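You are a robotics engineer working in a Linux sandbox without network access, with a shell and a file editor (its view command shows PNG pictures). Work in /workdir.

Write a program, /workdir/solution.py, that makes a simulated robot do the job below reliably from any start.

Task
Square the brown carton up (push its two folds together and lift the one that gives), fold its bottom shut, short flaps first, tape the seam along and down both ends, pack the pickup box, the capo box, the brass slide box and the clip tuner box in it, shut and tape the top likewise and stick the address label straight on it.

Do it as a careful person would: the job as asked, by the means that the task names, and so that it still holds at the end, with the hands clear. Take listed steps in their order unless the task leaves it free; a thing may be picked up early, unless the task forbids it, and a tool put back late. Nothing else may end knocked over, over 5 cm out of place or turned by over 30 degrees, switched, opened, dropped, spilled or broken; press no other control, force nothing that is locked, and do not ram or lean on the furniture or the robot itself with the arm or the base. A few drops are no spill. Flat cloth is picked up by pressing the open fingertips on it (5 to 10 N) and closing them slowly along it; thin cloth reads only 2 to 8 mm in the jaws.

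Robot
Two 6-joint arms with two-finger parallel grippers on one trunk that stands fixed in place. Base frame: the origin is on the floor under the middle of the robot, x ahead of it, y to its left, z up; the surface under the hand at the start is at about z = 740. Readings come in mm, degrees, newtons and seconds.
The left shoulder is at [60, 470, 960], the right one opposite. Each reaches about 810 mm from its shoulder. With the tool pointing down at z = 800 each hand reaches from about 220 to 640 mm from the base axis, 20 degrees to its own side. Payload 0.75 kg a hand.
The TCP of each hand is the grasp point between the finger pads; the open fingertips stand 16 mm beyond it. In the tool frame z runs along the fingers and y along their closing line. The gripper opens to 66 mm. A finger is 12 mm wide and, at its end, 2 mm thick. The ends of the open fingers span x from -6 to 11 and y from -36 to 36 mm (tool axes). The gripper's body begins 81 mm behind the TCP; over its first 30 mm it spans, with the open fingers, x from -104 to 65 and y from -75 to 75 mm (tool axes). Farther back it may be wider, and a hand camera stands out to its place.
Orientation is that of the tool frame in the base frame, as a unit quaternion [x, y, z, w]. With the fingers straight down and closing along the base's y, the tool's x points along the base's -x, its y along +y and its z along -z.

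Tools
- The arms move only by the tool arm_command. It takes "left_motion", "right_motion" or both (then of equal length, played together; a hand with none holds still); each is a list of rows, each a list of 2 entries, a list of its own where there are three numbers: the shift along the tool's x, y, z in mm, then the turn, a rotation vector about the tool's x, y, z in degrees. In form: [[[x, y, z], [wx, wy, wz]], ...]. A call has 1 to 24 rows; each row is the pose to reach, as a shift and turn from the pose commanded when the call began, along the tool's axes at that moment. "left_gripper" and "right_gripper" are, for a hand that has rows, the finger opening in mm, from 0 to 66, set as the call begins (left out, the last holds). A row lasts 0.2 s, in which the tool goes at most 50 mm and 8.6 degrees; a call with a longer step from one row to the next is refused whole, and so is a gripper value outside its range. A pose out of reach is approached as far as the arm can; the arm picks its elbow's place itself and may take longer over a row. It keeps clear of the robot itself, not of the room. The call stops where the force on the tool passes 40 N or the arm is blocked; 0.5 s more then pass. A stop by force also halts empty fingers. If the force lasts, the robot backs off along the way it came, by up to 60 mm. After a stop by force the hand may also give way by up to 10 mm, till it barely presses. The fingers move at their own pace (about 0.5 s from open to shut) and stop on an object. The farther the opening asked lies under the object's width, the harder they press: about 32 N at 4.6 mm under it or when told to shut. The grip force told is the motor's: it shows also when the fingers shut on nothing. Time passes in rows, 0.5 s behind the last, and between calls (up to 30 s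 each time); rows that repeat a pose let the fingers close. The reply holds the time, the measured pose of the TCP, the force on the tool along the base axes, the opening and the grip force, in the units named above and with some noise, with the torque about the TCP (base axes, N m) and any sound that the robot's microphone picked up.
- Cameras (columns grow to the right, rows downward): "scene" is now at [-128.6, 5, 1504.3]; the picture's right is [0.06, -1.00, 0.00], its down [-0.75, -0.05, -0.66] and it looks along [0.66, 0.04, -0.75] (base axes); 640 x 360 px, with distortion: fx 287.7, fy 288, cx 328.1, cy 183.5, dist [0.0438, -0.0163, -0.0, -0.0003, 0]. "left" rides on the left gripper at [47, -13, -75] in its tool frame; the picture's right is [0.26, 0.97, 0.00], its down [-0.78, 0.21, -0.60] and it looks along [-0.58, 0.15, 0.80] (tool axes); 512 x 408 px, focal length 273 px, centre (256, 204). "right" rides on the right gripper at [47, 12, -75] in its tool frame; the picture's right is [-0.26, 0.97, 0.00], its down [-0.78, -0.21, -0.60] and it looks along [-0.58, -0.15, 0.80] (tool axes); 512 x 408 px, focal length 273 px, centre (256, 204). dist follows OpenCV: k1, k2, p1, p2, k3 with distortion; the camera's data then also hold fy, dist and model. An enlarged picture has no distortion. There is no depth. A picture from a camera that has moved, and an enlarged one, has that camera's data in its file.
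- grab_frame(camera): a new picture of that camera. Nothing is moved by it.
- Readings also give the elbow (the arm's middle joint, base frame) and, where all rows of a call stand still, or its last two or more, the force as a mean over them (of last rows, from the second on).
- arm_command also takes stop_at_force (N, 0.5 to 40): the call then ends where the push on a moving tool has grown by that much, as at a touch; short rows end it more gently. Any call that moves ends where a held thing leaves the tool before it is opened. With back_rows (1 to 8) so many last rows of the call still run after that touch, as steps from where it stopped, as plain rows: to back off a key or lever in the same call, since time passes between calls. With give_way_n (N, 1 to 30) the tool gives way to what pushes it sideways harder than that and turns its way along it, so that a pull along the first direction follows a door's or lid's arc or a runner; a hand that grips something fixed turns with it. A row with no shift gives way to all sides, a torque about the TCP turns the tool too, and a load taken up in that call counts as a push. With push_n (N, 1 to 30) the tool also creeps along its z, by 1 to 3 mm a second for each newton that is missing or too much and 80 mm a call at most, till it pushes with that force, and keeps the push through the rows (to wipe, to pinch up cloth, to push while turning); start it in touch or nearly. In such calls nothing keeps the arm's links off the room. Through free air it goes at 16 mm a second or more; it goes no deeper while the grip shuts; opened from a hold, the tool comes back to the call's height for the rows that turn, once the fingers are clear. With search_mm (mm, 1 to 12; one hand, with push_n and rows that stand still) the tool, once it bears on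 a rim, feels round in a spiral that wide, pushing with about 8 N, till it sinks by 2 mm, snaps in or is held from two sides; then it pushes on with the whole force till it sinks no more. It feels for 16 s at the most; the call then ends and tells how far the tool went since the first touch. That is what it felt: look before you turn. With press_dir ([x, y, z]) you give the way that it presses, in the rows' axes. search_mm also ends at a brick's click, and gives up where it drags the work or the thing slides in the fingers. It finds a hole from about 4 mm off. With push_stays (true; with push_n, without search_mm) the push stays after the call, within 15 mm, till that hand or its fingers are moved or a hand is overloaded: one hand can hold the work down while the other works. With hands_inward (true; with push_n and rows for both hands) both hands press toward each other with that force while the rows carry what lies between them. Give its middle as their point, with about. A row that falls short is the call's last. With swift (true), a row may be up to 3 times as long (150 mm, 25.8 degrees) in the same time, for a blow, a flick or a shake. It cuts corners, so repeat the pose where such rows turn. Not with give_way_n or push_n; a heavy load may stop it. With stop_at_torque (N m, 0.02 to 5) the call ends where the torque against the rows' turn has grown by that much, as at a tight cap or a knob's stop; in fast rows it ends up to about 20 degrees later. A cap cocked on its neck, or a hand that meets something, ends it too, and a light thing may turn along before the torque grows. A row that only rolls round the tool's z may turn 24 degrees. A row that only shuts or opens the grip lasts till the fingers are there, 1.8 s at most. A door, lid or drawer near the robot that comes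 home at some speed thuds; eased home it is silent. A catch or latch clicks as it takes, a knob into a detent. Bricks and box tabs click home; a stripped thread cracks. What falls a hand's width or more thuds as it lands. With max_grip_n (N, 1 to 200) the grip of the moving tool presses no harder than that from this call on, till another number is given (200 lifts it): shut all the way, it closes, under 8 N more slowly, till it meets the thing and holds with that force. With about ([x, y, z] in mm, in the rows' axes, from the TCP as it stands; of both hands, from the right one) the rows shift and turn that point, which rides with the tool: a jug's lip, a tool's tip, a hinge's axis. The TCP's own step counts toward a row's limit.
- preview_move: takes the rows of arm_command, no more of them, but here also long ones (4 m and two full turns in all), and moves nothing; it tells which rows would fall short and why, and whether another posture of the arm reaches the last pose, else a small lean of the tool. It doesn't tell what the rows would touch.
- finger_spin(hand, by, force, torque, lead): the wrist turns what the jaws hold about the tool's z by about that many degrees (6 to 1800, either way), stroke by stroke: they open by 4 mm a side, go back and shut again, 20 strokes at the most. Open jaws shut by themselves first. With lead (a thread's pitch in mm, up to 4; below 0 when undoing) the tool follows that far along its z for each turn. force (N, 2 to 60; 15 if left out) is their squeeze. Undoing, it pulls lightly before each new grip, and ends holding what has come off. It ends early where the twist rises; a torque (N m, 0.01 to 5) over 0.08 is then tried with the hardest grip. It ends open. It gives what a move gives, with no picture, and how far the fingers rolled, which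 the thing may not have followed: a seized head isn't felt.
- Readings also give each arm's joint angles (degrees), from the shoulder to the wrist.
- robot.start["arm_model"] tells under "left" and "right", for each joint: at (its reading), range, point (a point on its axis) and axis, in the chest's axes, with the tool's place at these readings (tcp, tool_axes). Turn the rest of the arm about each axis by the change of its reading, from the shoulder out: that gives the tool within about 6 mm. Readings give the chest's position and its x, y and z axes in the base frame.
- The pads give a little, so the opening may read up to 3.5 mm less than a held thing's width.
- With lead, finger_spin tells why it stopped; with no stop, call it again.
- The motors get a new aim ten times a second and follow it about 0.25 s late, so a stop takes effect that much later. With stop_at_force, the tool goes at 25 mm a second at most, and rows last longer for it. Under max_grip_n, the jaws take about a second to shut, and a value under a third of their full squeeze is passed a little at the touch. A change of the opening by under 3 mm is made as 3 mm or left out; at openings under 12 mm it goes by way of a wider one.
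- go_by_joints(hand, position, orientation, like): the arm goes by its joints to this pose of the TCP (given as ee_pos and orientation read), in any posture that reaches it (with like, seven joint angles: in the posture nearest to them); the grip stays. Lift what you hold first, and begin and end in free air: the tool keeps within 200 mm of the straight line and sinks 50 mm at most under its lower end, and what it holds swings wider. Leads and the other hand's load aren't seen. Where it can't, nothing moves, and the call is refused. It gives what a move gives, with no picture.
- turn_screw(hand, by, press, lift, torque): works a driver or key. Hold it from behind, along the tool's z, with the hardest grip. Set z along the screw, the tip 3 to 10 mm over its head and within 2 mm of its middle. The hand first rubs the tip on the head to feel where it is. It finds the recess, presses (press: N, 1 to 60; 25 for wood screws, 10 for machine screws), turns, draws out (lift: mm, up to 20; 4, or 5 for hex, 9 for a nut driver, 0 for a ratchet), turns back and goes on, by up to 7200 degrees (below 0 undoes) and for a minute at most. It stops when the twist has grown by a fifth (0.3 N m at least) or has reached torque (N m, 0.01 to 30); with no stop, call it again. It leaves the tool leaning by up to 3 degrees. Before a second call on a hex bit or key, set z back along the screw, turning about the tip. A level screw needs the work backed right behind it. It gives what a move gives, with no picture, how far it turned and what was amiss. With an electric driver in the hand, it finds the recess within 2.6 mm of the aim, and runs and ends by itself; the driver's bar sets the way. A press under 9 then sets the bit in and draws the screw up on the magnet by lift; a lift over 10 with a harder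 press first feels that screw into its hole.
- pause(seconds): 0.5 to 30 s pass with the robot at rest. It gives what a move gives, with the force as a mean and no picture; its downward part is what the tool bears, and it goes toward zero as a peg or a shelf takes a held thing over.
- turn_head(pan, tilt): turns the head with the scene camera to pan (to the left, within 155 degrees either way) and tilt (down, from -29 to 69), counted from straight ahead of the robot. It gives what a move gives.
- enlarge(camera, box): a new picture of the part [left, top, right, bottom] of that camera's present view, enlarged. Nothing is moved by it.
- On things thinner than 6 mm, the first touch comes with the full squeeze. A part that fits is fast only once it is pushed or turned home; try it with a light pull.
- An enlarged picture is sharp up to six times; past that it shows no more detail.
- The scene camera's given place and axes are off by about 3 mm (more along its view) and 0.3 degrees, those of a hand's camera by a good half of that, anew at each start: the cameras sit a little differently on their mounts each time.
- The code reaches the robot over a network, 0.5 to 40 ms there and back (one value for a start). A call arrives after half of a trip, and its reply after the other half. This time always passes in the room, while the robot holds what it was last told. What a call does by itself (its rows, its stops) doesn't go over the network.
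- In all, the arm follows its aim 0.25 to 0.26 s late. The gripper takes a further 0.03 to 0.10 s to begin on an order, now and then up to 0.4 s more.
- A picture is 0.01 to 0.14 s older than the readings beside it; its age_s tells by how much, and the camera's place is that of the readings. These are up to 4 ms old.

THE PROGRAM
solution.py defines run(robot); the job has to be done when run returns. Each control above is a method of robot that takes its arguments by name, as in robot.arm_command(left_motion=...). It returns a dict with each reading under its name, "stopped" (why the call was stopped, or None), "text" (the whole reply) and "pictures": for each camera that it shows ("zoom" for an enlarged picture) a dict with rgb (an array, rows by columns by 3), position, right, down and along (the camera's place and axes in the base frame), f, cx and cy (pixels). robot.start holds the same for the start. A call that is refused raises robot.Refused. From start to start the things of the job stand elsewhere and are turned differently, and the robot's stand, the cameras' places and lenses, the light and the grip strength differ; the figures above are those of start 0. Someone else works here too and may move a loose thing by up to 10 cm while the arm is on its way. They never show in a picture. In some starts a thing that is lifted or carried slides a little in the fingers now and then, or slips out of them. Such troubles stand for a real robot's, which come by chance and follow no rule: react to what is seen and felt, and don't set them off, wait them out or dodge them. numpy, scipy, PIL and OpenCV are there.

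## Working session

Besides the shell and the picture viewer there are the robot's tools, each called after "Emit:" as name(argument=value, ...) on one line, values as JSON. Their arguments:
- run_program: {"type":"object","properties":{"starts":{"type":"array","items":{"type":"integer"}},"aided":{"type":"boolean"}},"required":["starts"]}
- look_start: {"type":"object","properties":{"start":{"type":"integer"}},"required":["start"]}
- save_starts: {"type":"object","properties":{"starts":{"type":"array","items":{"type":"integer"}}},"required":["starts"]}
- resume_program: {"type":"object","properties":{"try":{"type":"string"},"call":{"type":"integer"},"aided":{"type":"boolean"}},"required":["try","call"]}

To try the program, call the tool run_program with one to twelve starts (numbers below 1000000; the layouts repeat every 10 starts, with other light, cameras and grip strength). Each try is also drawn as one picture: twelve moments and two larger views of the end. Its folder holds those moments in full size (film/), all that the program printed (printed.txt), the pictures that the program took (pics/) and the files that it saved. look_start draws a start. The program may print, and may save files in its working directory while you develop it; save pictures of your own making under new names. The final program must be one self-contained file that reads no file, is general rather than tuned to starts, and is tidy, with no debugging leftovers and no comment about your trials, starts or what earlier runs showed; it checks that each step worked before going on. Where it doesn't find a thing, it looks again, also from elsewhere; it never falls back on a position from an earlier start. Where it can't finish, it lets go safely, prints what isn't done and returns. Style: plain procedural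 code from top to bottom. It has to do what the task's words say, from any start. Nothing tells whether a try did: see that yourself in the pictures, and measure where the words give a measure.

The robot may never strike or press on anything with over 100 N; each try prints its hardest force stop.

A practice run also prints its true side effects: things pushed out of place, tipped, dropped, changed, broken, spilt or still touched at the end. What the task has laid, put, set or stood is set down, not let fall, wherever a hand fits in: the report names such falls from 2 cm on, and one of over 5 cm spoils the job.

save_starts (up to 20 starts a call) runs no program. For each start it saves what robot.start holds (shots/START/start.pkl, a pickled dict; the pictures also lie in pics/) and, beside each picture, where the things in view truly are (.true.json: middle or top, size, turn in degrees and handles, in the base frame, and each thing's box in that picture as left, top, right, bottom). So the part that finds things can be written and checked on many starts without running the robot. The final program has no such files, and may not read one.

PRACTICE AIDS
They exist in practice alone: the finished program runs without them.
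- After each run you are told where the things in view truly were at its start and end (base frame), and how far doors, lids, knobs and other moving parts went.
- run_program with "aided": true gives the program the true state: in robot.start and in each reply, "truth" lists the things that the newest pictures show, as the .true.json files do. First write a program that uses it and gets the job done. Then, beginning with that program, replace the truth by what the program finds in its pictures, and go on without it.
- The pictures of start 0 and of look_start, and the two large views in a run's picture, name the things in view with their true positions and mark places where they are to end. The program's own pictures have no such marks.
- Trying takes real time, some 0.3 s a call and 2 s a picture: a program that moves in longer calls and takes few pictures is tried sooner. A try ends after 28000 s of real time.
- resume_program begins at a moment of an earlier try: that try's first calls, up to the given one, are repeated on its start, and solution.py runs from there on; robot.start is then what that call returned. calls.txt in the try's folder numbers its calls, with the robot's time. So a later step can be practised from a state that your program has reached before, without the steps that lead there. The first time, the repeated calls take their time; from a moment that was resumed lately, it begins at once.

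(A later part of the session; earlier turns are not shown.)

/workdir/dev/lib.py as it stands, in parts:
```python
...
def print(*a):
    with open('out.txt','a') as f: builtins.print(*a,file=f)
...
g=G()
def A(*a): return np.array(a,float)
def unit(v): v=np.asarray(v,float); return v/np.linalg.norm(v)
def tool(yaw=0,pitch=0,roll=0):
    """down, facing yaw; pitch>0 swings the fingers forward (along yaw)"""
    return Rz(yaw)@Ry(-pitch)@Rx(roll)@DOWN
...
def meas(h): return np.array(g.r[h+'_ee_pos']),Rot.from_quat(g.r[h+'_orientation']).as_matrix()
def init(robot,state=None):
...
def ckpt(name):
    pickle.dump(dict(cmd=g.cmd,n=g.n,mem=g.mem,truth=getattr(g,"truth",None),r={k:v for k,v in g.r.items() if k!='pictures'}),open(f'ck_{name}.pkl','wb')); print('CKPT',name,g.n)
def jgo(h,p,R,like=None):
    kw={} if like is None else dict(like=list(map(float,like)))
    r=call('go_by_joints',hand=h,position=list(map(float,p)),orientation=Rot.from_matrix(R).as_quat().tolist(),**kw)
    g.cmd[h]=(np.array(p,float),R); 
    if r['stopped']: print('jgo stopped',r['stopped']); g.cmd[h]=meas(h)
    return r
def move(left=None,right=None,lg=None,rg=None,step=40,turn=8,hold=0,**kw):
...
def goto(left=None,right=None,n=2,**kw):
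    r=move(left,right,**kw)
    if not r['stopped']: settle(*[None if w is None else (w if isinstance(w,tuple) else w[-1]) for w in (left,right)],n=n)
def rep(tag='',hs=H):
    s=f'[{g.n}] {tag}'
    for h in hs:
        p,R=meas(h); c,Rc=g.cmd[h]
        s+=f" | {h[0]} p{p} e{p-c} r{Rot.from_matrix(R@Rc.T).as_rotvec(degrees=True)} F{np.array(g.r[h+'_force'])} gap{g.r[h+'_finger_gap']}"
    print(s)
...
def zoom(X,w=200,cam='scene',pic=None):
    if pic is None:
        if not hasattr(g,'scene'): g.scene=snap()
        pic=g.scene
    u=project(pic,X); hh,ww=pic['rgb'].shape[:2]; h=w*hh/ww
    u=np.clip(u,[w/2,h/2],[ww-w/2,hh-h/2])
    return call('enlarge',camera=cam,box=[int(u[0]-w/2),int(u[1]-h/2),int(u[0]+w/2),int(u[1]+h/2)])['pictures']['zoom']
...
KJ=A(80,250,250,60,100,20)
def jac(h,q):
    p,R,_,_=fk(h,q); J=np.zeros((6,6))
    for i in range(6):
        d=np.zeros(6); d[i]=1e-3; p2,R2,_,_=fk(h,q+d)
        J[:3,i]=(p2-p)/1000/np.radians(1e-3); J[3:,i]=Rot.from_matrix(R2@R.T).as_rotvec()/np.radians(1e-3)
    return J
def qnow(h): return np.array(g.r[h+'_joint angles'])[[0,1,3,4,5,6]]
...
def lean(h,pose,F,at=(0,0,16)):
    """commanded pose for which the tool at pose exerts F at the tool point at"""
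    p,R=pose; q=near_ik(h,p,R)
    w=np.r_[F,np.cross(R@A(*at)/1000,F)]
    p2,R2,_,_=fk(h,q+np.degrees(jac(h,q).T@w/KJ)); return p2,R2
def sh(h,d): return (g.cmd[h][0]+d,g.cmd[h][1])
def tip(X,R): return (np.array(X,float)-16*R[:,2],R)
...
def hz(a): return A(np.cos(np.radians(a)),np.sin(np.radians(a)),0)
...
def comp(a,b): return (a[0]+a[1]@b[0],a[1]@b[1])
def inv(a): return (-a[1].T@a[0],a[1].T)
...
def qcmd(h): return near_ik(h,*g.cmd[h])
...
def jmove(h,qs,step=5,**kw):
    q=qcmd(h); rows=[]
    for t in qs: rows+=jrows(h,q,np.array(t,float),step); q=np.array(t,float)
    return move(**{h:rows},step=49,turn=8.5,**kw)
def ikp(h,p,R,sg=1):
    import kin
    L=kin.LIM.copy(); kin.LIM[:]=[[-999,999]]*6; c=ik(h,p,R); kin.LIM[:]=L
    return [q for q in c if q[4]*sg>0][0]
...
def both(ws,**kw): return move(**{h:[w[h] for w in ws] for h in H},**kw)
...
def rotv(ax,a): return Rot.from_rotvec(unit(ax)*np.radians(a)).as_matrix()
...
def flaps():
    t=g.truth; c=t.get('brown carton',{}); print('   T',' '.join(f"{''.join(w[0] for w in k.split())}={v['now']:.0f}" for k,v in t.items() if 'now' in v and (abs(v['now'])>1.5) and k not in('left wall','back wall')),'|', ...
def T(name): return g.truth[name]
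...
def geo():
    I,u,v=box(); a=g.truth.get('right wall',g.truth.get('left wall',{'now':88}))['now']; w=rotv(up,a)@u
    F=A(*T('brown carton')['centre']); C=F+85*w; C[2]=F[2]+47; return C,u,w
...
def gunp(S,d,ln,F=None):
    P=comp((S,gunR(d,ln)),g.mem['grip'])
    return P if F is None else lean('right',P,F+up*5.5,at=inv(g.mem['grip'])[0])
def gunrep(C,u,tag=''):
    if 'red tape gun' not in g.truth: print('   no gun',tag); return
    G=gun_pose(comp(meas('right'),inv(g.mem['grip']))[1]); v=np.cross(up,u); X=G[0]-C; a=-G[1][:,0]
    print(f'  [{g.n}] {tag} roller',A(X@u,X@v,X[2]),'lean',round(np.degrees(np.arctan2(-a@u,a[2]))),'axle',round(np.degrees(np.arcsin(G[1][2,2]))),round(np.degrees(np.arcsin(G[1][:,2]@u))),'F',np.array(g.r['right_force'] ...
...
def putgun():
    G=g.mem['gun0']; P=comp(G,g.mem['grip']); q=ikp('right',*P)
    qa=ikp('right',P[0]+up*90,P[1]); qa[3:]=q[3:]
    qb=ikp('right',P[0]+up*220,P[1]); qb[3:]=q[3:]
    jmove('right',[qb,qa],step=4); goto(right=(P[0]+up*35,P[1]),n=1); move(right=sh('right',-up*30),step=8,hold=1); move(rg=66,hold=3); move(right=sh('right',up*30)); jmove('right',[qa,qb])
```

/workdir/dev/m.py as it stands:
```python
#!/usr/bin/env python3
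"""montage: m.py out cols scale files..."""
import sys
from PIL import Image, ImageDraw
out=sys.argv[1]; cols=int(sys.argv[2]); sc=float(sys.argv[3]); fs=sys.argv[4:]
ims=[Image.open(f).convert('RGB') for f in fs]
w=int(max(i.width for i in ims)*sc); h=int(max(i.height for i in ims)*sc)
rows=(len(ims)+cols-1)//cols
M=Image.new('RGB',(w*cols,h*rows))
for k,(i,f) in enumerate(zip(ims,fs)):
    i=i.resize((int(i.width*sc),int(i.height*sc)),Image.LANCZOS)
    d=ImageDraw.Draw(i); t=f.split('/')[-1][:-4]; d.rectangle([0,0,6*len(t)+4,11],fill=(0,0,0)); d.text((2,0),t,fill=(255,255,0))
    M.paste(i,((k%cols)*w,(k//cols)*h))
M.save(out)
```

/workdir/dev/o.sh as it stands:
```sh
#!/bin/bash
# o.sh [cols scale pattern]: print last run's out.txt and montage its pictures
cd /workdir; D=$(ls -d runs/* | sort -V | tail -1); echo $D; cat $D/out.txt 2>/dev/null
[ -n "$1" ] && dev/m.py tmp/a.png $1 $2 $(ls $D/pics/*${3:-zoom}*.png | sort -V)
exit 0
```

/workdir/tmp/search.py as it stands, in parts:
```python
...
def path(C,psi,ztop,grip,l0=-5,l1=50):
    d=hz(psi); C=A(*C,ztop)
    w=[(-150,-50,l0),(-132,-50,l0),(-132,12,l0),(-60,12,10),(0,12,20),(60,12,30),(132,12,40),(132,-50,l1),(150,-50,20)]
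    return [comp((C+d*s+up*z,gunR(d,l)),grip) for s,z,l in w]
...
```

Emit:
resume_program(try="050_start0", call=246, aided=true)

```text
start 0: the program ran to its end; ended at 318 s after 28 calls; force stops 0; side effects: parcel back bottom is still touched; parcel gun is still touched; picture: runs/052_start0/film.png
truly, at the start (base frame, mm): brown carton middle [452.0, 88.0, 742.0], turned -81.0 degrees; pickup box middle [623.0, 274.0, 758.0], turned -42.0 degrees; brown carton inside top [408.0, 81.0, 828.0], turned -81.0 degrees; capo box middle [549.0, -303.0, 753.0], turned 36.0 degrees; brass slide box middle [365.0, 306.0, 757.0], turned -17.0 degrees; clip tuner box middle [388.0, -270.0, 755.0], turned 7.0 degrees; address label middle [459.0, 448.0, 815.0], turned -105.0 degrees; brown carton back bottom flap middle [385.0, -94.0, 752.0], turned to 0.0 degrees (shut 90.0, open 0.0); brown carton left bottom flap middle [358.0, 109.0, 749.0], turned to 0.0 degrees (shut 90.0, open 0.0); brown carton front bottom flap middle [359.0, 74.0, 742.0], turned to 0.0 degrees (shut 90.0, open 0.0); brown carton left wall middle [447.0, 123.0, 749.0], turned to 2.0 degrees (shut 90.0, open 0.0); brown carton back wall middle [477.0, -80.0, 752.0], turned to 178.0 degrees (shut 90.0, open 0.0); label feeder middle [484.0, 441.0, 777.0], turned -105.0 degrees; brown carton left top flap middle [536.0, 136.0, 749.0], turned to 0.0 degrees (shut 90.0, open 0.0); brown carton front top flap middle [545.0, 102.0, 742.0], turned to 0.0 degrees (shut 90.0, open 0.0); brown carton back top flap middle [570.0, -66.0, 752.0], turned to 0.0 degrees (shut 90.0, open 0.0)
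truly, at the end (base frame, mm): brown carton middle [342.0, -182.0, 876.0], turned -36.0 degrees; pickup box middle [623.0, 274.0, 758.0], turned -42.0 degrees; brown carton inside top [393.0, -112.0, 921.0], turned -36.0 degrees; capo box middle [549.0, -303.0, 753.0], turned 36.0 degrees; brass slide box middle [353.0, 288.0, 757.0], turned -40.0 degrees; address label middle [459.0, 448.0, 815.0], turned -105.0 degrees; brown carton back bottom flap middle [423.0, -80.0, 927.0], turned to 90.3 degrees (shut 90.0, open 0.0); brown carton back wall middle [448.0, -45.0, 876.0], turned to 92.1 degrees (shut 90.0, open 0.0); red tape gun middle [214.0, 2.0, 1081.0], turned -29.0 degrees; brown carton right bottom flap middle [460.0, -158.0, 923.0], turned to 90.0 degrees (shut 90.0, open 0.0); brown carton front bottom flap middle [367.0, -147.0, 927.0], turned to 90.3 degrees (shut 90.0, open 0.0); brown carton left bottom flap middle [330.0, -69.0, 923.0], turned to 90.0 degrees (shut 90.0, open 0.0); brown carton right wall middle [494.0, -185.0, 876.0], turned to 87.9 degrees (shut 90.0, open 0.0); brown carton back top flap middle [448.0, -45.0, 783.0], turned to -0.5 degrees (shut 90.0, open 0.0); brown carton left wall middle [296.0, -42.0, 876.0], turned to 87.9 degrees (shut 90.0, open 0.0); brown carton left top flap middle [296.0, -42.0, 787.0], turned to 0.0 degrees (shut 90.0, open 0.0)
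truly, parts that move: brown carton back bottom flap turns from 90 (shut) to 0 (open) degrees: 0 at the start, 0 to 90.3 on the way, 90.3 at the end; brown carton left bottom flap turns from 90 (shut) to 0 (open) degrees: 0 at the start, 0 to 90 on the way, 90 at the end; brown carton front bottom flap turns from 90 (shut) to 0 (open) degrees: 0 at the start, 0 to 90.3 on the way, 90.3 at the end; brown carton left wall turns from 90 (shut) to 0 (open) degrees: 2 at the start, 2 to 88 on the way, 87.9 at the end; brown carton back wall turns from 90 (shut) to 0 (open) degrees: 178 at the start, 92 to 178 on the way, 92.1 at the end; brown carton left top flap turns from 90 (shut) to 0 (open) degrees: 0 at the start, 0 to 0 on the way, 0 at the end; brown carton front top flap turns from 90 (shut) to 0 (open) degrees: 0 at the start, 0 to 0 on the way, 0 at the end; brown carton back top flap turns from 90 (shut) to 0 (open) degrees: 0 at the start, -1.3 to 1.9 on the way, -0.5 at the end
```

```bash
cd /workdir; dev/o.sh 4 0.65 | cut -c1-250
```

```text
runs/052_start0
  [248]  roller [75.5  1.  13.4] lean 30 axle -4 2 F [3.4 4.  7.3]
   T lbf=90 fbf=90 bbf=90 rbf=90 rw=88 | [343.0, -180.0, 876.0] -38.0 90
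  NOTE heard : rip
  [251] end roller [-115.6   -0.5   10.6] lean 55 axle -4 3 F [ 2.1 -8.4  1. ]
   T lbf=90 bbf=90 fbf=90 btf=2 rbf=90 | [327.0, -177.0, 881.0] -38.0 88
plan left 15.0 [ 46.   46.1  44.7  35.1  58.7 -54.3] [ 46.   46.1  44.7  35.1  58.7 -54.3]
  NOTE heard : rip
  [258] anchor roller [-115.8   -0.2   13.4] lean 56 axle -4 3 F [ 0.1 -4.2  1.1]
   T bbf=90 rbf=90 fbf=90 lbf=90 rw=88 | [342.0, -180.0, 876.0] -36.0 90
[258]  | l p[452.7 -65.3 938.9] e[ 9.4 -3.3 15.9] r[-1.6 -1.   0.8] F[ 1.7 -0.4  8.5] gap0.0
CKPT anchor 258
  [260] edge roller [-142.4   -3.1   -6.4] lean 55 axle -4 2 F [ 2.  -9.9 -5.2]
   T bbf=90 rbf=90 fbf=90 lbf=90 rw=88 | [342.0, -180.0, 876.0] -36.0 90
  [262] round roller [-112.2    5.7   17.2] lean 62 axle -4 1 F [ 0.4 -2.3 -4.1]
   T bbf=90 rbf=90 fbf=90 lbf=90 rw=88 | [343.0, -181.0, 876.0] -36.0 90
  NOTE heard : rip
  [264] down roller [-96.6   9.5  13.4] lean 72 axle -2 3 F [-1.6  3.   8.6]
   T bbf=90 rbf=90 fbf=90 lbf=90 rw=88 | [343.0, -181.0, 876.0] -36.0 90
CKPT down 264
  NOTE heard : rip
  [266] 45 roller [-83.6   9.1  12.7] lean 60 axle -1 4 F [-0.9  9.1  8.1]
   T bbf=90 rbf=90 fbf=90 lbf=90 rw=88 | [343.0, -181.0, 876.0] -36.0 90
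  [268] 35 roller [-71.9  10.3  12.6] lean 51 axle -1 6 F [-1.9  6.4 11.3]
   T bbf=90 rbf=90 fbf=90 lbf=90 rw=88 | [343.0, -181.0, 876.0] -36.0 90
  NOTE heard : rip
  [270] 25 roller [-65.9   9.9  12.1] lean 41 axle -2 6 F [-1.3  5.9 14.4]
   T bbf=90 rbf=90 fbf=90 lbf=90 rw=88 | [343.0, -181.0, 876.0] -36.0 90
  NOTE heard : rip
  [272] out roller [-83.3  -3.4  13.5] lean 45 axle 7 13 F [ 3.5 -4.7 17.2]
   T bbf=90 rbf=90 fbf=90 lbf=90 rw=88 | [341.0, -183.0, 876.0] -36.0 90
  NOTE heard : rip
  [274] out2 roller [-214.2  -10.5    3.1] lean 21 axle -4 -2 F [  0.6 -10.4  -9.7]
   T bbf=90 rbf=90 fbf=90 lbf=90 rw=88 | [342.0, -182.0, 876.0] -36.0 90
```

View /workdir/tmp/a.png

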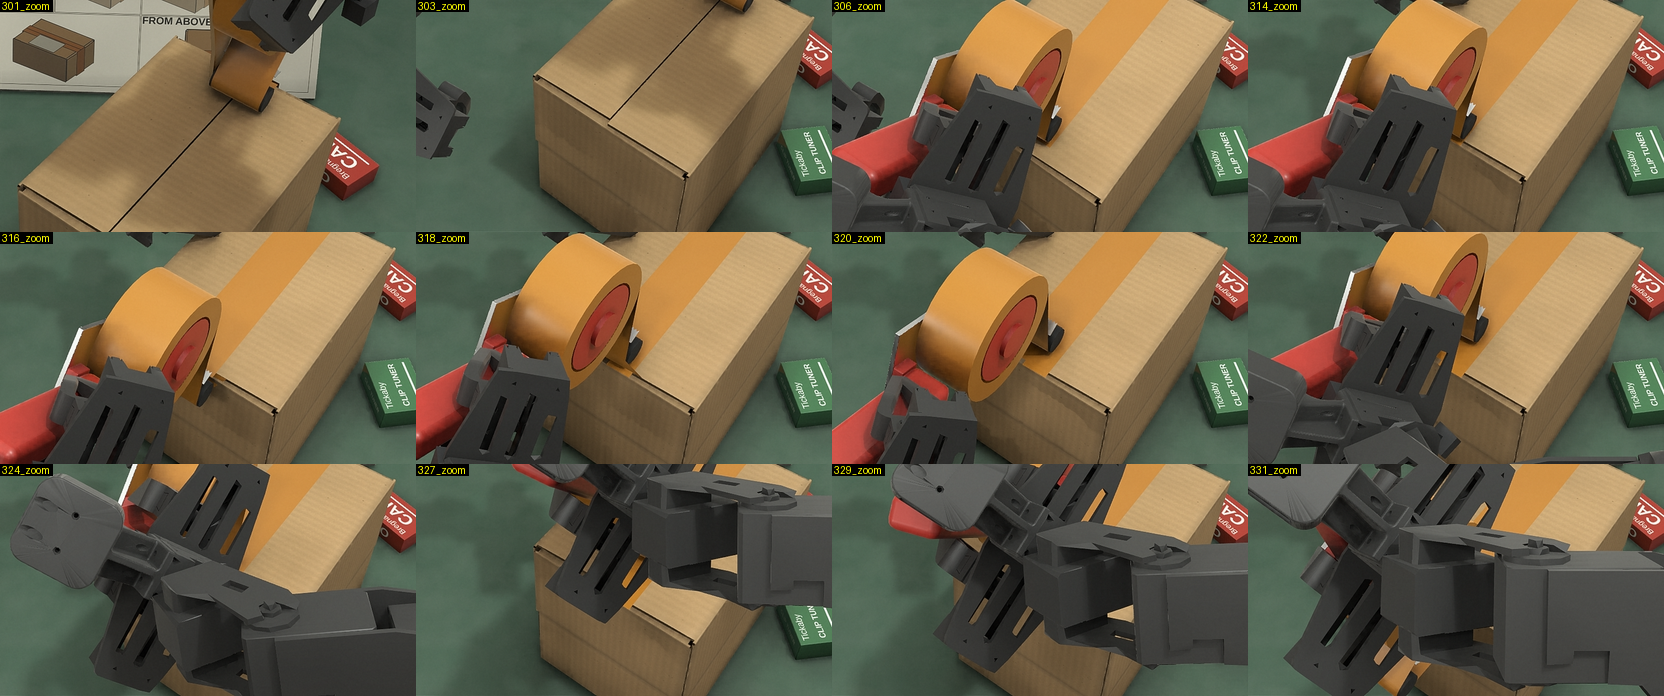

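```bash
cd /workdir; cat > solution.py <<'EOF'
import sys; sys.path.insert(0,'/workdir/dev')
from lib import *
def look(tag=''):
    zoom(A(320,-60,920),150); gunrep(C,u,tag); flaps()
def run(robot):
    global C,u
    init(robot,'/workdir/runs/052_start0/ck_anchor.pkl'); C,u=g.mem['C']; look(); C,u,v=geo(); C[2]=928; v=np.cross(up,u); g.mem['C']=(C,u)
    off=A(7.2,-1.2,-3.7)-v*19
    def P(x,z,ln,F): p,R=gunp(C+u*x+up*z,-u,ln,F); return (p+off,R)
    move(right=[P(-122,12,58,-10*up),P(-134,0,60,-3*up),P(-134,-25,60,0*up)],step=6,hold=1); look('edge')
    for F in (2,4,6,8): move(right=P(-134,-25,60,F*u),step=5,hold=1); look('F%d'%F)
    move(right=P(-134,-65,60,8*u),step=6,hold=1); look('down'); ckpt('down')
    for l in (45,35,25): move(right=P(-134,-65,l,6*u),turn=3,hold=1); look(str(l))
    move(right=P(-160,-70,25,0*u),step=10,hold=1); look('out')
    move(right=P(-200,50,25,0*u),step=10,hold=1); look('out2')
    move(right=sh('right',A(0,-250,60)),step=20,hold=1); look('away')
EOF
python3 dev/dry.py runs/052_start0/ck_anchor.pkl
```

```text
dry ok
```

Emit:
resume_program(try="052_start0", call=258, aided=true)

```text
start 0: the program ran to its end; ended at 325 s after 26 calls; force stops 0; side effects: parcel back bottom is still touched; parcel gun is still touched; picture: runs/053_start0/film.png
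truly, at the start (base frame, mm): brown carton middle [452.0, 88.0, 742.0], turned -81.0 degrees; pickup box middle [623.0, 274.0, 758.0], turned -42.0 degrees; brown carton inside top [408.0, 81.0, 828.0], turned -81.0 degrees; capo box middle [549.0, -303.0, 753.0], turned 36.0 degrees; brass slide box middle [365.0, 306.0, 757.0], turned -17.0 degrees; clip tuner box middle [388.0, -270.0, 755.0], turned 7.0 degrees; address label middle [459.0, 448.0, 815.0], turned -105.0 degrees; brown carton back bottom flap middle [385.0, -94.0, 752.0], turned to 0.0 degrees (shut 90.0, open 0.0); brown carton left bottom flap middle [358.0, 109.0, 749.0], turned to 0.0 degrees (shut 90.0, open 0.0); brown carton front bottom flap middle [359.0, 74.0, 742.0], turned to 0.0 degrees (shut 90.0, open 0.0); brown carton left wall middle [447.0, 123.0, 749.0], turned to 2.0 degrees (shut 90.0, open 0.0); brown carton back wall middle [477.0, -80.0, 752.0], turned to 178.0 degrees (shut 90.0, open 0.0); label feeder middle [484.0, 441.0, 777.0], turned -105.0 degrees; brown carton left top flap middle [536.0, 136.0, 749.0], turned to 0.0 degrees (shut 90.0, open 0.0); brown carton front top flap middle [545.0, 102.0, 742.0], turned to 0.0 degrees (shut 90.0, open 0.0); brown carton back top flap middle [570.0, -66.0, 752.0], turned to 0.0 degrees (shut 90.0, open 0.0)
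truly, at the end (base frame, mm): brown carton middle [354.0, -193.0, 876.0], turned -33.0 degrees; pickup box middle [623.0, 274.0, 758.0], turned -42.0 degrees; brown carton inside top [401.0, -120.0, 921.0], turned -33.0 degrees; capo box middle [549.0, -303.0, 753.0], turned 36.0 degrees; brass slide box middle [353.0, 288.0, 757.0], turned -40.0 degrees; clip tuner box middle [382.0, -276.0, 755.0], turned 8.0 degrees; address label middle [459.0, 448.0, 815.0], turned -105.0 degrees; brown carton back bottom flap middle [430.0, -86.0, 927.0], turned to 90.1 degrees (shut 90.0, open 0.0); brown carton back wall middle [453.0, -50.0, 876.0], turned to 92.0 degrees (shut 90.0, open 0.0); red tape gun middle [213.0, -248.0, 1200.0], turned -19.0 degrees; brown carton left bottom flap middle [337.0, -80.0, 923.0], turned to 89.9 degrees (shut 90.0, open 0.0); brown carton front bottom flap middle [378.0, -156.0, 927.0], turned to 90.2 degrees (shut 90.0, open 0.0); brown carton back top flap middle [453.0, -50.0, 783.0], turned to 0.5 degrees (shut 90.0, open 0.0); brown carton left wall middle [302.0, -55.0, 876.0], turned to 88.0 degrees (shut 90.0, open 0.0); brown carton left top flap middle [302.0, -55.0, 787.0], turned to 0.0 degrees (shut 90.0, open 0.0); brown carton front top flap middle [355.0, -192.0, 783.0], turned to 0.9 degrees (shut 90.0, open 0.0)
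truly, parts that move: brown carton back bottom flap turns from 90 (shut) to 0 (open) degrees: 0 at the start, 0 to 90.3 on the way, 90.1 at the end; brown carton left bottom flap turns from 90 (shut) to 0 (open) degrees: 0 at the start, 0 to 90 on the way, 89.9 at the end; brown carton front bottom flap turns from 90 (shut) to 0 (open) degrees: 0 at the start, 0 to 90.3 on the way, 90.2 at the end; brown carton left wall turns from 90 (shut) to 0 (open) degrees: 2 at the start, 2 to 88 on the way, 88 at the end; brown carton back wall turns from 90 (shut) to 0 (open) degrees: 178 at the start, 92 to 178 on the way, 92 at the end; brown carton left top flap turns from 90 (shut) to 0 (open) degrees: 0 at the start, 0 to 0 on the way, 0 at the end; brown carton front top flap turns from 90 (shut) to 0 (open) degrees: 0 at the start, -1.3 to 1 on the way, 0.9 at the end; brown carton back top flap turns from 90 (shut) to 0 (open) degrees: 0 at the start, 0 to 3.7 on the way, 0.5 at the end
```

```bash
cd /workdir; dev/o.sh | cut -c1-250 | grep -v '^   T'; D=$(ls -d runs/* | sort -V | tail -1); dev/m.py tmp/a.png 4 0.65 $(ls $D/pics/*zoom.png | tail -12)
```

```text
runs/053_start0
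  [260]  roller [-115.8   -0.2   13.4] lean 56 axle -4 3 F [ 0.1 -4.2  1.1]
  [262] edge roller [-146.6    7.5  -10.9] lean 59 axle -5 4 F [-0.6  1.1 -0.4]
  [264] F2 roller [-143.7    5.7  -11.9] lean 60 axle -4 5 F [-0.9  2.4 -2.8]
  [266] F4 roller [-135.3    9.2   -7.9] lean 61 axle -4 5 F [-0.5 -0.7 -2.9]
  [268] F6 roller [-136.9    7.5  -13. ] lean 60 axle -4 4 F [-1.2 -6.2 -3.6]
  [270] F8 roller [-136.9    7.5  -13. ] lean 60 axle -4 4 F [-3.6  4.3 -2.6]
  [272] down roller [-134.1    8.7  -49.7] lean 60 axle -4 4 F [-4.   2.7 -0.8]
CKPT down 272
  [274] 45 roller [-133.7    7.   -57.8] lean 46 axle -4 4 F [-3.7 12.2 -5.4]
  NOTE heard : snap
  [276] 35 roller [-138.6    9.3  -55.9] lean 35 axle -5 4 F [-3.9  9.2 -2.7]
  [278] 25 roller [-136.1   10.1  -52.5] lean 26 axle -6 3 F [-3.6 11.7 -0.4]
  [280] out roller [-171.8   -0.6  -62.4] lean 23 axle -5 4 F [-0.6 -7.6 -5.7]
  [282] out2 roller [-207.5    2.    58.9] lean 23 axle -6 1 F [  0.4 -10.7 -10.2]
  [284] away roller [ -59.3 -197.4  123.1] lean 23 axle -7 1 F [2.1 4.6 0. ]
```

View /workdir/tmp/a.png

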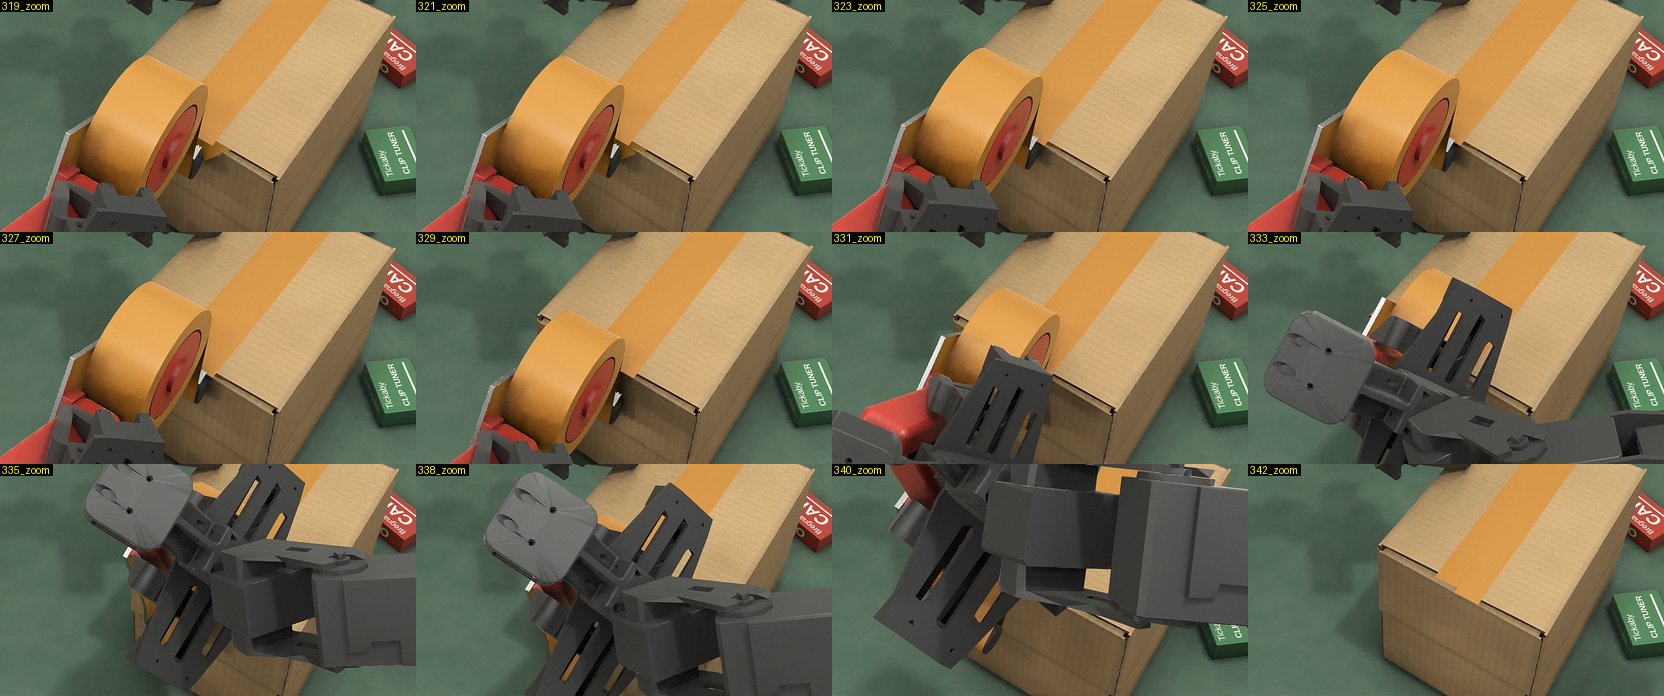

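```bash
cd /workdir; dev/o.sh | cut -c1-250 | grep '^   T' | sed 's/.*|//'; python3 - <<'EOF'
import sys; sys.path.insert(0,'dev')
from lib import *
import builtins
d=pickle.load(open('runs/053_start0/ck_down.pkl','rb')); g.r=d['r']; g.cmd=d['cmd']; g.mem=d['mem']
C,u=g.mem['C']; v=np.cross(up,u); B=np.array([u,v,up])
for h in H:
    q=qnow(h); qc=qcmd(h); builtins.print(h,q,qc-q,np.radians(qc-q)*KJ)
    J=jac(h,q); p,R=meas(h); r=R@(inv(g.mem['grip'])[0] if h=='right' else A(0,0,16))/1000
    Jp=J[:3]+np.cross(J[3:].T,r).T
    builtins.print((B@Jp*1000).round(0)); builtins.print((B@Jp@np.diag(1/KJ)@Jp.T@B.T*1000).round(2))
EOF
```

```text
 [342.0, -180.0, 876.0] -36.0 90
 [342.0, -180.0, 876.0] -36.0 90
 [342.0, -180.0, 876.0] -36.0 90
 [342.0, -180.0, 876.0] -36.0 90
 [342.0, -180.0, 876.0] -36.0 90
 [342.0, -181.0, 876.0] -36.0 90
 [344.0, -184.0, 876.0] -35.0 90
 [344.0, -184.0, 876.0] -35.0 90
 [344.0, -184.0, 876.0] -35.0 90
 [354.0, -193.0, 876.0] -33.0 90
 [354.0, -193.0, 876.0] -33.0 90
 [354.0, -193.0, 876.0] -33.0 90
 [354.0, -193.0, 876.0] -33.0 90
left [ 45.4  47.7  48.8  36.2  55.7 -57.6] [ 0.4 -0.6  3.3 -0.1 -0.7 -0.8] [ 0.5 -2.4 14.4 -0.1 -1.2 -0.3]
[[-212.  -33. -188.  -12. -197.    0.]
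 [-639.    5.   31. -144.  -40.   -0.]
 [  -0. -665. -403.  105.  -77.    0.]]
[[ 1.1  1.8  0.5]
 [ 1.8  5.5 -0.3]
 [ 0.5 -0.3  2.7]]
right [ 98.9  30.1  84.1 -73.9  78.7  47. ] [-1.9 -0.4  0.  -0.1 -0.3 -1.6] [-2.7 -1.9  0.1 -0.1 -0.5 -0.6]
[[-471.   58.  220.  -67.  207.  -91.]
 [ -45.  -58. -221. -241. -240.   21.]
 [  -0. -365. -163. -274.  149. -125.]]
[[ 3.9 -0.3  0.9]
 [-0.3  1.8  0.8]
 [ 0.9  0.8  2.9]]
```

```bash
cd /workdir; cat >> dev/lib.py <<'EOF'
def press(h,d,F,to=None,n=8,**kw):
    """push along d with F; the creep is added to the commanded pose from the readings"""
    R=g.cmd[h][1]
    return move(**{h:to or g.cmd[h]},hold=n,push_n=F,press_dir=(R.T@d).tolist(),**kw)
EOF
cat > solution.py <<'EOF'
import sys; sys.path.insert(0,'/workdir/dev')
from lib import *
def look(tag=''):
    zoom(A(320,-60,920),150); gunrep(C,u,tag); flaps()
def run(robot):
    global C,u
    init(robot,'/workdir/runs/052_start0/ck_anchor.pkl'); C,u=g.mem['C']; look(); C,u,v=geo(); C[2]=928; v=np.cross(up,u); g.mem['C']=(C,u)
    off=A(7.2,-1.2,-3.7)-v*24
    def P(x,z,ln,F): p,R=gunp(C+u*x+up*z,-u,ln,F); return (p+off,R)
    move(right=[P(-122,12,58,-10*up),P(-134,0,60,-3*up),P(-134,-25,60,0*up)],step=6,hold=1); move(left=sh('left',-up*20)); look('edge'); rep(); ckpt('edge')
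    move(right=P(-134,-25,60,4*u),step=5,hold=1); look('F4')
    for F in (2,3,4,5,7):
        r=press('right',u,F); rep(str(F),['right']); look('F%d'%F)
    print(r['text'])
    press('right',u,7,sh('right',-up*35),n=1,step=5); look('down')
EOF
python3 dev/dry.py runs/052_start0/ck_anchor.pkl
```

```text
dry ok
```

Emit:
resume_program(try="052_start0", call=258, aided=true)

```text
start 0: the program ran to its end; ended at 321 s after 19 calls; force stops 0; side effects: parcel back bottom is still touched; parcel gun is still touched; picture: runs/054_start0/film.png
truly, at the start (base frame, mm): brown carton middle [452.0, 88.0, 742.0], turned -81.0 degrees; pickup box middle [623.0, 274.0, 758.0], turned -42.0 degrees; brown carton inside top [408.0, 81.0, 828.0], turned -81.0 degrees; capo box middle [549.0, -303.0, 753.0], turned 36.0 degrees; brass slide box middle [365.0, 306.0, 757.0], turned -17.0 degrees; clip tuner box middle [388.0, -270.0, 755.0], turned 7.0 degrees; address label middle [459.0, 448.0, 815.0], turned -105.0 degrees; brown carton back bottom flap middle [385.0, -94.0, 752.0], turned to 0.0 degrees (shut 90.0, open 0.0); brown carton left bottom flap middle [358.0, 109.0, 749.0], turned to 0.0 degrees (shut 90.0, open 0.0); brown carton front bottom flap middle [359.0, 74.0, 742.0], turned to 0.0 degrees (shut 90.0, open 0.0); brown carton left wall middle [447.0, 123.0, 749.0], turned to 2.0 degrees (shut 90.0, open 0.0); brown carton back wall middle [477.0, -80.0, 752.0], turned to 178.0 degrees (shut 90.0, open 0.0); label feeder middle [484.0, 441.0, 777.0], turned -105.0 degrees; brown carton left top flap middle [536.0, 136.0, 749.0], turned to 0.0 degrees (shut 90.0, open 0.0); brown carton front top flap middle [545.0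, 102.0, 742.0], turned to 0.0 degrees (shut 90.0, open 0.0); brown carton back top flap middle [570.0, -66.0, 752.0], turned to 0.0 degrees (shut 90.0, open 0.0)
truly, at the end (base frame, mm): brown carton middle [343.0, -181.0, 876.0], turned -36.0 degrees; pickup box middle [623.0, 274.0, 758.0], turned -42.0 degrees; brown carton inside top [393.0, -110.0, 921.0], turned -36.0 degrees; capo box middle [549.0, -303.0, 753.0], turned 36.0 degrees; brass slide box middle [353.0, 288.0, 757.0], turned -40.0 degrees; clip tuner box middle [382.0, -276.0, 755.0], turned 8.0 degrees; address label middle [459.0, 448.0, 815.0], turned -105.0 degrees; brown carton back bottom flap middle [424.0, -78.0, 927.0], turned to 90.2 degrees (shut 90.0, open 0.0); brown carton back wall middle [449.0, -44.0, 876.0], turned to 92.0 degrees (shut 90.0, open 0.0); red tape gun middle [207.0, 6.0, 992.0], turned -25.0 degrees; brown carton right bottom flap middle [460.0, -157.0, 923.0], turned to 89.9 degrees (shut 90.0, open 0.0); brown carton front bottom flap middle [368.0, -146.0, 927.0], turned to 90.2 degrees (shut 90.0, open 0.0); brown carton left bottom flap middle [331.0, -67.0, 923.0], turned to 89.9 degrees (shut 90.0, open 0.0); brown carton right wall middle [495.0, -184.0, 876.0], turned to 88.0 degrees (shut 90.0, open 0.0); brown carton back top flap middle [449.0, -44.0, 783.0], turned to 0.5 degrees (shut 90.0, open 0.0); brown carton left wall middle [297.0, -40.0, 876.0], turned to 88.0 degrees (shut 90.0, open 0.0)
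truly, parts that move: brown carton back bottom flap turns from 90 (shut) to 0 (open) degrees: 0 at the start, 0 to 90.2 on the way, 90.2 at the end; brown carton left bottom flap turns from 90 (shut) to 0 (open) degrees: 0 at the start, 0 to 90 on the way, 89.9 at the end; brown carton front bottom flap turns from 90 (shut) to 0 (open) degrees: 0 at the start, 0 to 90.3 on the way, 90.2 at the end; brown carton left wall turns from 90 (shut) to 0 (open) degrees: 2 at the start, 2 to 88 on the way, 88 at the end; brown carton back wall turns from 90 (shut) to 0 (open) degrees: 178 at the start, 92 to 178 on the way, 92 at the end; brown carton left top flap turns from 90 (shut) to 0 (open) degrees: 0 at the start, 0 to 0 on the way, 0 at the end; brown carton front top flap turns from 90 (shut) to 0 (open) degrees: 0 at the start, 0 to 0 on the way, 0 at the end; brown carton back top flap turns from 90 (shut) to 0 (open) degrees: 0 at the start, 0 to 0.5 on the way, 0.5 at the end
```

```bash
cd /workdir; dev/o.sh | cut -c1-250 | sed 's/^   T.*|/   T/'; D=$(ls -d runs/* | sort -V | tail -1); dev/m.py tmp/a.png 4 0.65 $(ls $D/pics/*zoom.png | tail -4)
```

```text
runs/054_start0
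  [260]  roller [-115.8   -0.2   13.4] lean 56 axle -4 3 F [ 0.1 -4.2  1.1]
   T [342.0, -180.0, 876.0] -36.0 90
  [263] edge roller [-145.5    4.8  -11. ] lean 60 axle -5 5 F [ 0.4  1.2 -0.8]
   T [342.0, -180.0, 876.0] -36.0 90
[263]  | l p[454.3 -69.3 938.7] e[11.  -7.3 35.7] r[-3.6 -1.8  0.9] F[ 6.8 -6.2 17.9] gap0.0 | r p[ 156.6   41.3 1040.2] e[ 0.  -2.3 -4.6] r[ 0.1 -0.2 -0.6] F[ 0.4  1.2 -0.8] gap21.7
CKPT edge 263
  [265] F4 roller [-135.1    3.8   -8.8] lean 61 axle -4 4 F [-0.4 -0.6 -2.6]
   T [342.0, -180.0, 876.0] -36.0 90
[266] 2 | r p[ 164.1   37.9 1030. ] e[ -6.3  -1.5 -15.1] r[-0.5 -0.1  0.9] F[-4.9 11.8 -3.7] gap21.7
  [267] F2 roller [-136.2    3.8  -20.9] lean 60 axle -4 5 F [-4.9 11.8 -3.7]
   T [342.0, -180.0, 876.0] -36.0 90
[268] 3 | r p[ 164.4   37.8 1028.9] e[ -6.   -1.6 -16.2] r[-0.5 -0.1  1. ] F[-6.2 12.2 -5.2] gap21.7
  [269] F3 roller [-136.4    4.3  -22.1] lean 60 axle -4 5 F [-6.2 12.2 -5.2]
   T [342.0, -180.0, 876.0] -36.0 90
  NOTE heard : rip
[270] 4 | r p[ 164.2   37.3 1027.4] e[ -6.2  -2.1 -17.7] r[-0.7  0.1  1.2] F[-5.8 13.3 -5.7] gap21.7
  [271] F4 roller [-136.4    4.3  -24.1] lean 60 axle -4 5 F [-5.8 13.3 -5.7]
   T [342.0, -181.0, 876.0] -36.0 90
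[272] 5 | r p[ 164.7   35.2 1028.1] e[ -5.7  -4.2 -17. ] r[-0.3  0.1  1.6] F[-6.8 14.  -5. ] gap21.7
  [273] F5 roller [-136.8    3.8  -25.2] lean 59 axle -4 6 F [-6.8 14.  -5. ]
   T [342.0, -181.0, 876.0] -36.0 90
[274] 7 | r p[ 167.    31.6 1028.6] e[ -3.4  -7.8 -16.5] r[-0.2  0.2  2.1] F[-7.5 14.2 -4.7] gap22.0
  [275] F7 roller [-135.9    5.7  -27.1] lean 58 axle -4 7 F [-7.5 14.2 -4.7]
   T [343.0, -181.0, 876.0] -36.0 90
time_s: 318.9
left_ee_pos: [452.7, -69.9, 938.5]
left_orientation: [0.651, 0.654, -0.27, 0.275]
left_force: [1.7, -1.8, 18.1]
left_mean force: [2.86, -2.28, 17.5]
left_ft_torque: [0.01, 0.16, -0.01]
left_finger_gap: 0.0
left_gripper_force: 24.2
left_joint angles: [45.5, 47.3, 0.0, 50.5, 38.2, 52.9, -59.9]
left_elbow: [243.2, 284.0, 1120.1]
right_ee_pos: [167.0, 31.6, 1028.6]
right_orientation: [-0.525, 0.627, -0.239, 0.523]
right_force: [-7.5, 14.2, -4.7]
right_mean force: [-6.86, 13.68, -4.87]
right_ft_torque: [0.45, 0.87, -0.18]
right_finger_gap: 22.0
right_gripper_force: 32.3
right_joint angles: [99.3, 24.7, 0.0, 87.1, -73.5, 77.4, 44.3]
right_elbow: [30.9, -293.0, 1208.0]
right joints allow a turn about the tool's z of: [130.0, -210.0]
chest position: [-0.3, -0.0, 960.1]
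chest axes: [[1.0, 0.0, 0.0003], [0.0, 1.0, -0.0001], [-0.0003, 0.0001, 1.0]]
head pan, tilt: [0.0, 45.0]
stops so far: 1, the hardest at 40 N
  NOTE heard : rip
  [277] down roller [-136.     7.8  -57.5] lean 55 axle -5 7 F [-6.5  4.7 -0.8]
   T [343.0, -181.0, 876.0] -36.0 90
```

View /workdir/tmp/a.png

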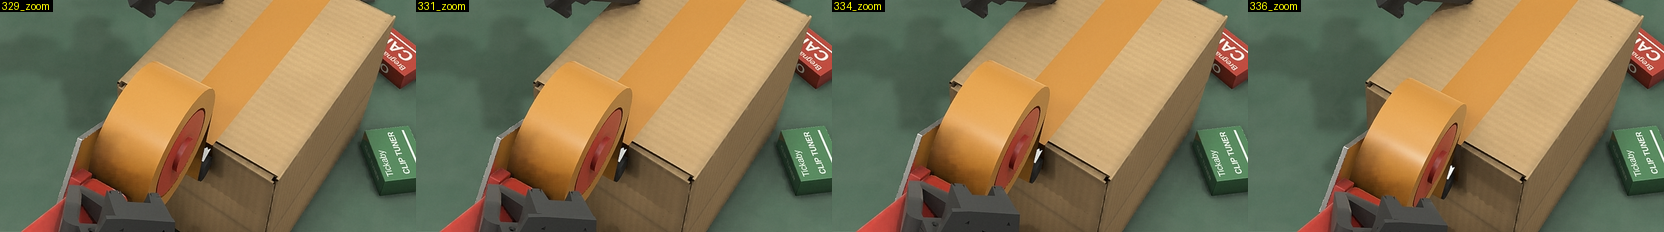

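```bash
cd /workdir
cat > tmp/flip.py <<'EOF'
import sys; sys.path.insert(0,'/workdir/dev')
from lib import *
from builtins import print
def padp(C,yaw,a,al,h,half=124,fl=0):
    u=hz(yaw); s=1 if h=='left' else -1; d=rotv(u,a)@-up
    z=s*u*np.cos(np.radians(al))+d*np.sin(np.radians(al)); x=unit(d-z*(d@z))*(-1 if fl else 1)
    return tip(C-s*u*half,np.column_stack([x,np.cross(z,x),z]))
def path(h,a0,fl,t0,t1,C0=A(400,-110,885),Cm=A(420,0,930),C1=A(400,-80,790),y0=-38,y1=-45,tm=15,ym=-90):
    P=[]
    for t in np.linspace(0,1,8): P.append(padp(C0+(Cm-C0)*t,y0+(ym-y0)*t,a0,-(t0+(tm-t0)*t),h,fl=fl))
    for a in np.linspace(a0,0,19)[1:]: P.append(padp(Cm,ym,a,tm*np.cos(np.radians(a)),h,fl=fl))
    for t in np.linspace(0,1,8)[1:]: P.append(padp(Cm+(C1-Cm)*t,ym+(y1-ym)*t,0,tm+(t1-tm)*t,h,fl=fl))
    return P
if __name__=='__main__':
  for h,t0,t1 in (('left',55,55),('right',65,50)):
    for a0 in (-180,180):
      for fl in (0,1):
        P=path(h,a0,fl,t0,t1)
        try: Q=np.array([ikp(h,*p) for p in P])
        except IndexError: print(h,a0,fl,'unreach'); continue
        Q=np.degrees(np.unwrap(np.radians(Q),axis=0))
        print(h,a0,fl,'min',Q.min(0).round(),'max',Q.max(0).round())
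EOF
python3 tmp/flip.py
```

```text
left -180 0 min [  19.   12.   92. -269.    7. -292.] max [ 71.  34. 125. -32.  80.  46.]
left -180 1 min [  19.   12.   92. -269.    7. -112.] max [ 71.  34. 125. -32.  80. 226.]
left 180 0 min [  19.   12.   92. -269.    7. -126.] max [ 71.  34. 125. -32.  80. 224.]
left 180 1 min [  19.   12.   92. -269.    7.   54.] max [ 71.  34. 125. -32.  80. 404.]
right -180 0 min [  17.   24.   50.   22.   63. -136.] max [ 24.  58. 119. 112.  94.  68.]
right -180 1 min [  17.   24.   50.   22.   63. -316.] max [  24.   58.  119.  112.   94. -112.]
right 180 0 min [17. 24. 50. 22. 63. 44.] max [ 24.  58. 119. 112.  94. 239.]
right 180 1 min [  17.   24.   50.   22.   63. -136.] max [ 24.  58. 119. 112.  94.  59.]
```

```bash
cd /workdir; cat > tmp/flip.py <<'EOF'
import sys; sys.path.insert(0,'/workdir/dev')
from lib import *
from builtins import print
def padp(C,yaw,a,al,h,half=124,fl=0):
    u=hz(yaw); s=1 if h=='left' else -1; d=rotv(u,a)@-up
    z=s*u*np.cos(np.radians(al))+d*np.sin(np.radians(al)); x=unit(d-z*(d@z))*(-1 if fl else 1)
    return tip(C-s*u*half,np.column_stack([x,np.cross(z,x),z]))
def path(h,a0,fl,t0,t1,C0=A(400,-110,885),Cm=A(420,0,930),C1=A(420,0,790),y0=-38,tm=15,ym=-90):
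    P=[]
    for t in np.linspace(0,1,8): P.append(padp(C0+(Cm-C0)*t,y0+(ym-y0)*t,a0,-t0,h,fl=fl))
    for t in np.linspace(0,1,8): P.append(padp(Cm,ym,a0,-(t0+(tm-t0)*t),h,fl=fl))
    for a in np.linspace(a0,0,19)[1:]: P.append(padp(Cm,ym,a,tm*np.cos(np.radians(a)),h,fl=fl))
    for t in np.linspace(0,1,8)[1:]: P.append(padp(Cm+(C1-Cm)*t,ym,0,tm+(t1-tm)*t,h,fl=fl))
    return P
if __name__=='__main__':
  for h,t0,t1 in (('left',70,35),('right',70,35)):
    for a0 in (-180,180):
      for fl in (0,1):
        P=path(h,a0,fl,t0,t1)
        try: Q=np.array([ikp(h,*p) for p in P])
        except IndexError: print(h,a0,fl,'unreach'); continue
        Q=np.degrees(np.unwrap(np.radians(Q),axis=0))
        print(h,a0,fl,'min',Q.min(0).round(),'max',Q.max(0).round(),'q7',Q[[0,7,15,33,-1],5].round())
EOF
python3 tmp/flip.py
```

```text
left -180 0 min [  19.   17.   77.  -12.   48. -497.] max [  68.   37.  119.  112.   80. -144.] q7 [-144. -240. -316. -496. -497.]
left -180 1 min [  19.   17.   77.  -12.   48. -317.] max [ 68.  37. 119. 112.  80.  36.] q7 [  36.  -60. -136. -316. -317.]
left 180 0 min [  19.   17.   77.  -12.   48. -316.] max [  68.   37.  119.  112.   80. -136.] q7 [-144. -240. -316. -136. -137.]
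left 180 1 min [  19.   17.   77.  -12.   48. -136.] max [ 68.  37. 119. 112.  80.  44.] q7 [  36.  -60. -136.   44.   43.]
right -180 0 min [  19.   17.   54.   18.   48. -137.] max [ 37.  45. 119. 112.  91. 120.] q7 [  62.  120.   44. -136. -137.]
right -180 1 min [  19.   17.   54.   18.   48. -317.] max [ 37.  45. 119. 112.  91. -60.] q7 [-118.  -60. -136. -316. -317.]
right 180 0 min [19. 17. 54. 18. 48. 44.] max [ 37.  45. 119. 112.  91. 224.] q7 [ 62. 120.  44. 224. 223.]
right 180 1 min [  19.   17.   54.   18.   48. -136.] max [ 37.  45. 119. 112.  91.  44.] q7 [-118.  -60. -136.   44.   43.]
```

```bash
cd /workdir; cat >> dev/lib.py <<'EOF'
def near_ik(h,p,R):
    q=qnow(h); c=[ikp(h,p,R,s) for s in (1,-1)]; c=[q+(x-q+180)%360-180 for x in c]
    return min(c,key=lambda x:abs(x-q).sum())
def sync(h): jgo(h,*meas(h),like=g.r[h+'_joint angles'])
def padp(C,yaw,a,al,h,half=124,F=0):
    u=hz(yaw); s=1 if h=='left' else -1; d=rotv(u,a)@-up
    z=s*u*np.cos(np.radians(al))+d*np.sin(np.radians(al)); x=-unit(d-z*(d@z))
    P=tip(C-s*u*(half+3),np.column_stack([x,np.cross(z,x),z]))
    return lean(h,P,s*u*F+up*.6) if F else P
EOF
cat > solution.py <<'EOF'
import sys; sys.path.insert(0,'/workdir/dev')
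from lib import *
def look(tag='',w=150):
    zoom(A(340,-60,900),w); gunrep(C,u,tag); flaps()
def run(robot):
    global C,u
    init(robot,'/workdir/runs/054_start0/ck_edge.pkl'); C,u=g.mem['C']; v=np.cross(up,u)
    off=A(7.2,-1.2,-3.7)-v*24
    def P(x,z,ln,F): p,R=gunp(C+u*x+up*z,-u,ln,F); return (p+off,R)
    move(right=P(-134,-25,70,3*u),step=5,turn=3,hold=1); look('F3')
    press('right',u,5,n=10); look('pressed')
    press('right',u,5,sh('right',-up*40),n=2,step=4); look('down')
    S=comp(g.cmd['right'],inv(g.mem['grip']))[0]
    for l in (45,35,25):
        r=move(right=gunp(S,-u,l),turn=3,hold=1)
        if 'snap' in r.get('heard',''): break
    move(right=[sh('right',-u*60),sh('right',-u*60+up*130)],step=15); sync('right'); move(right=sh('right',A(30,-250,20))); look('away')
    move(left=[sh('left',up*80),sh('left',up*130+A(-60,200,0))]); look()
    putgun(); look('',260); ckpt('taped')
    C,u,v=geo(); yaw=T('brown carton')['yaw']-1; C[2]=928-60
    w=lambda *a,**k:{h:padp(*a,h=h,**k) for h in H}
    for h in H:
        q=ikp(h,*padp(C+up*120,yaw,180,-62,h,half=140)); jmove(h,[ikp(h,A(300,330 if h=='left' else -400,1100),tool(0)),q],**{h[0]+'g':60})
    goto(**w(C+up*80,yaw,180,-62,half=140)); goto(**w(C,yaw,180,-62,half=140),step=15); look('',260); rep()
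    off={h:g.cmd[h][0]-padp(C,yaw,180,-62,h,half=140)[0] for h in H}; print(off)
    def go(ws,**k): both([{h:(x[h][0]+off[h],x[h][1]) for h in H} for x in ws],**k)
    go([w(C,yaw,180,-62),w(C,yaw,180,-62,F=8)],step=6,hold=2); rep('sq'); look('',260)
    Cm=A(420,0,930); go([w(C+up*60,yaw,180,-62,F=8)],step=10,hold=1); rep('up'); look('',260); C+=up*60
    go([w(C+(Cm-C)*t,yaw+(-90-yaw)*t,180,-62,F=8) for t in np.linspace(0,1,8)],step=15,turn=4); rep('yaw'); look('',260)
    go([w(Cm,-90,180,t,F=8) for t in np.linspace(-62,-15,8)],step=15,turn=4); rep('flat'); look('',260)
    for r in ((180,90),(90,0)): go([w(Cm,-90,a,15*np.cos(np.radians(a)),F=8) for a in np.linspace(*r,10)],step=15,turn=6); rep('roll'); look('',260)
    C1=A(420,0,800); go([w(Cm+(C1-Cm)*t,-90,0,15+30*min(1,t*1.5),F=8) for t in np.linspace(0,1,8)],step=10,turn=4,hold=2); rep('down'); look('',260)
    go([w(C1,-90,0,45,half=150),w(C1+up*100,-90,0,45,half=200)],step=10); look('',260); ckpt('flipped')
EOF
python3 dev/dry.py runs/054_start0/ck_edge.pkl
```

```text
!! jump right [  1.8 -13.5 130.1 172.7  31.8   5.4] [   0.4  -13.1  130.7   -3.3  -31.1 -174.7] call 282
!! jump right [  0.4   7.2 140.7 174.2  30.4   2.9] [   0.4    7.   140.7   -3.3  -31.1 -174.7] call 290Traceback (most recent call last):
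  File "/workdir/dev/dry.py", line 34, in <module>
    try: runpy.run_path('/workdir/solution.py')['run'](Fake()); builtins.print('dry ok')
         ~~~~~~~~~~~~~~~~~~~~~~~~~~~~~~~~~~~~~~~~~~~~~^^^^^^^^
  File "/workdir/solution.py", line 23, in run
    q=ikp(h,*padp(C+up*120,yaw,180,-62,h,half=140)); jmove(h,[ikp(h,A(300,330 if h=='left' else -400,1100),tool(0)),q],**{h[0]+'g':60})
  File "/workdir/dev/lib.py", line 177, in ikp
    return [q for q in c if q[4]*sg>0][0]
           ~~~~~~~~~~~~~~~~~~~~~~~~~~~^^^
IndexError: list index out of range
```

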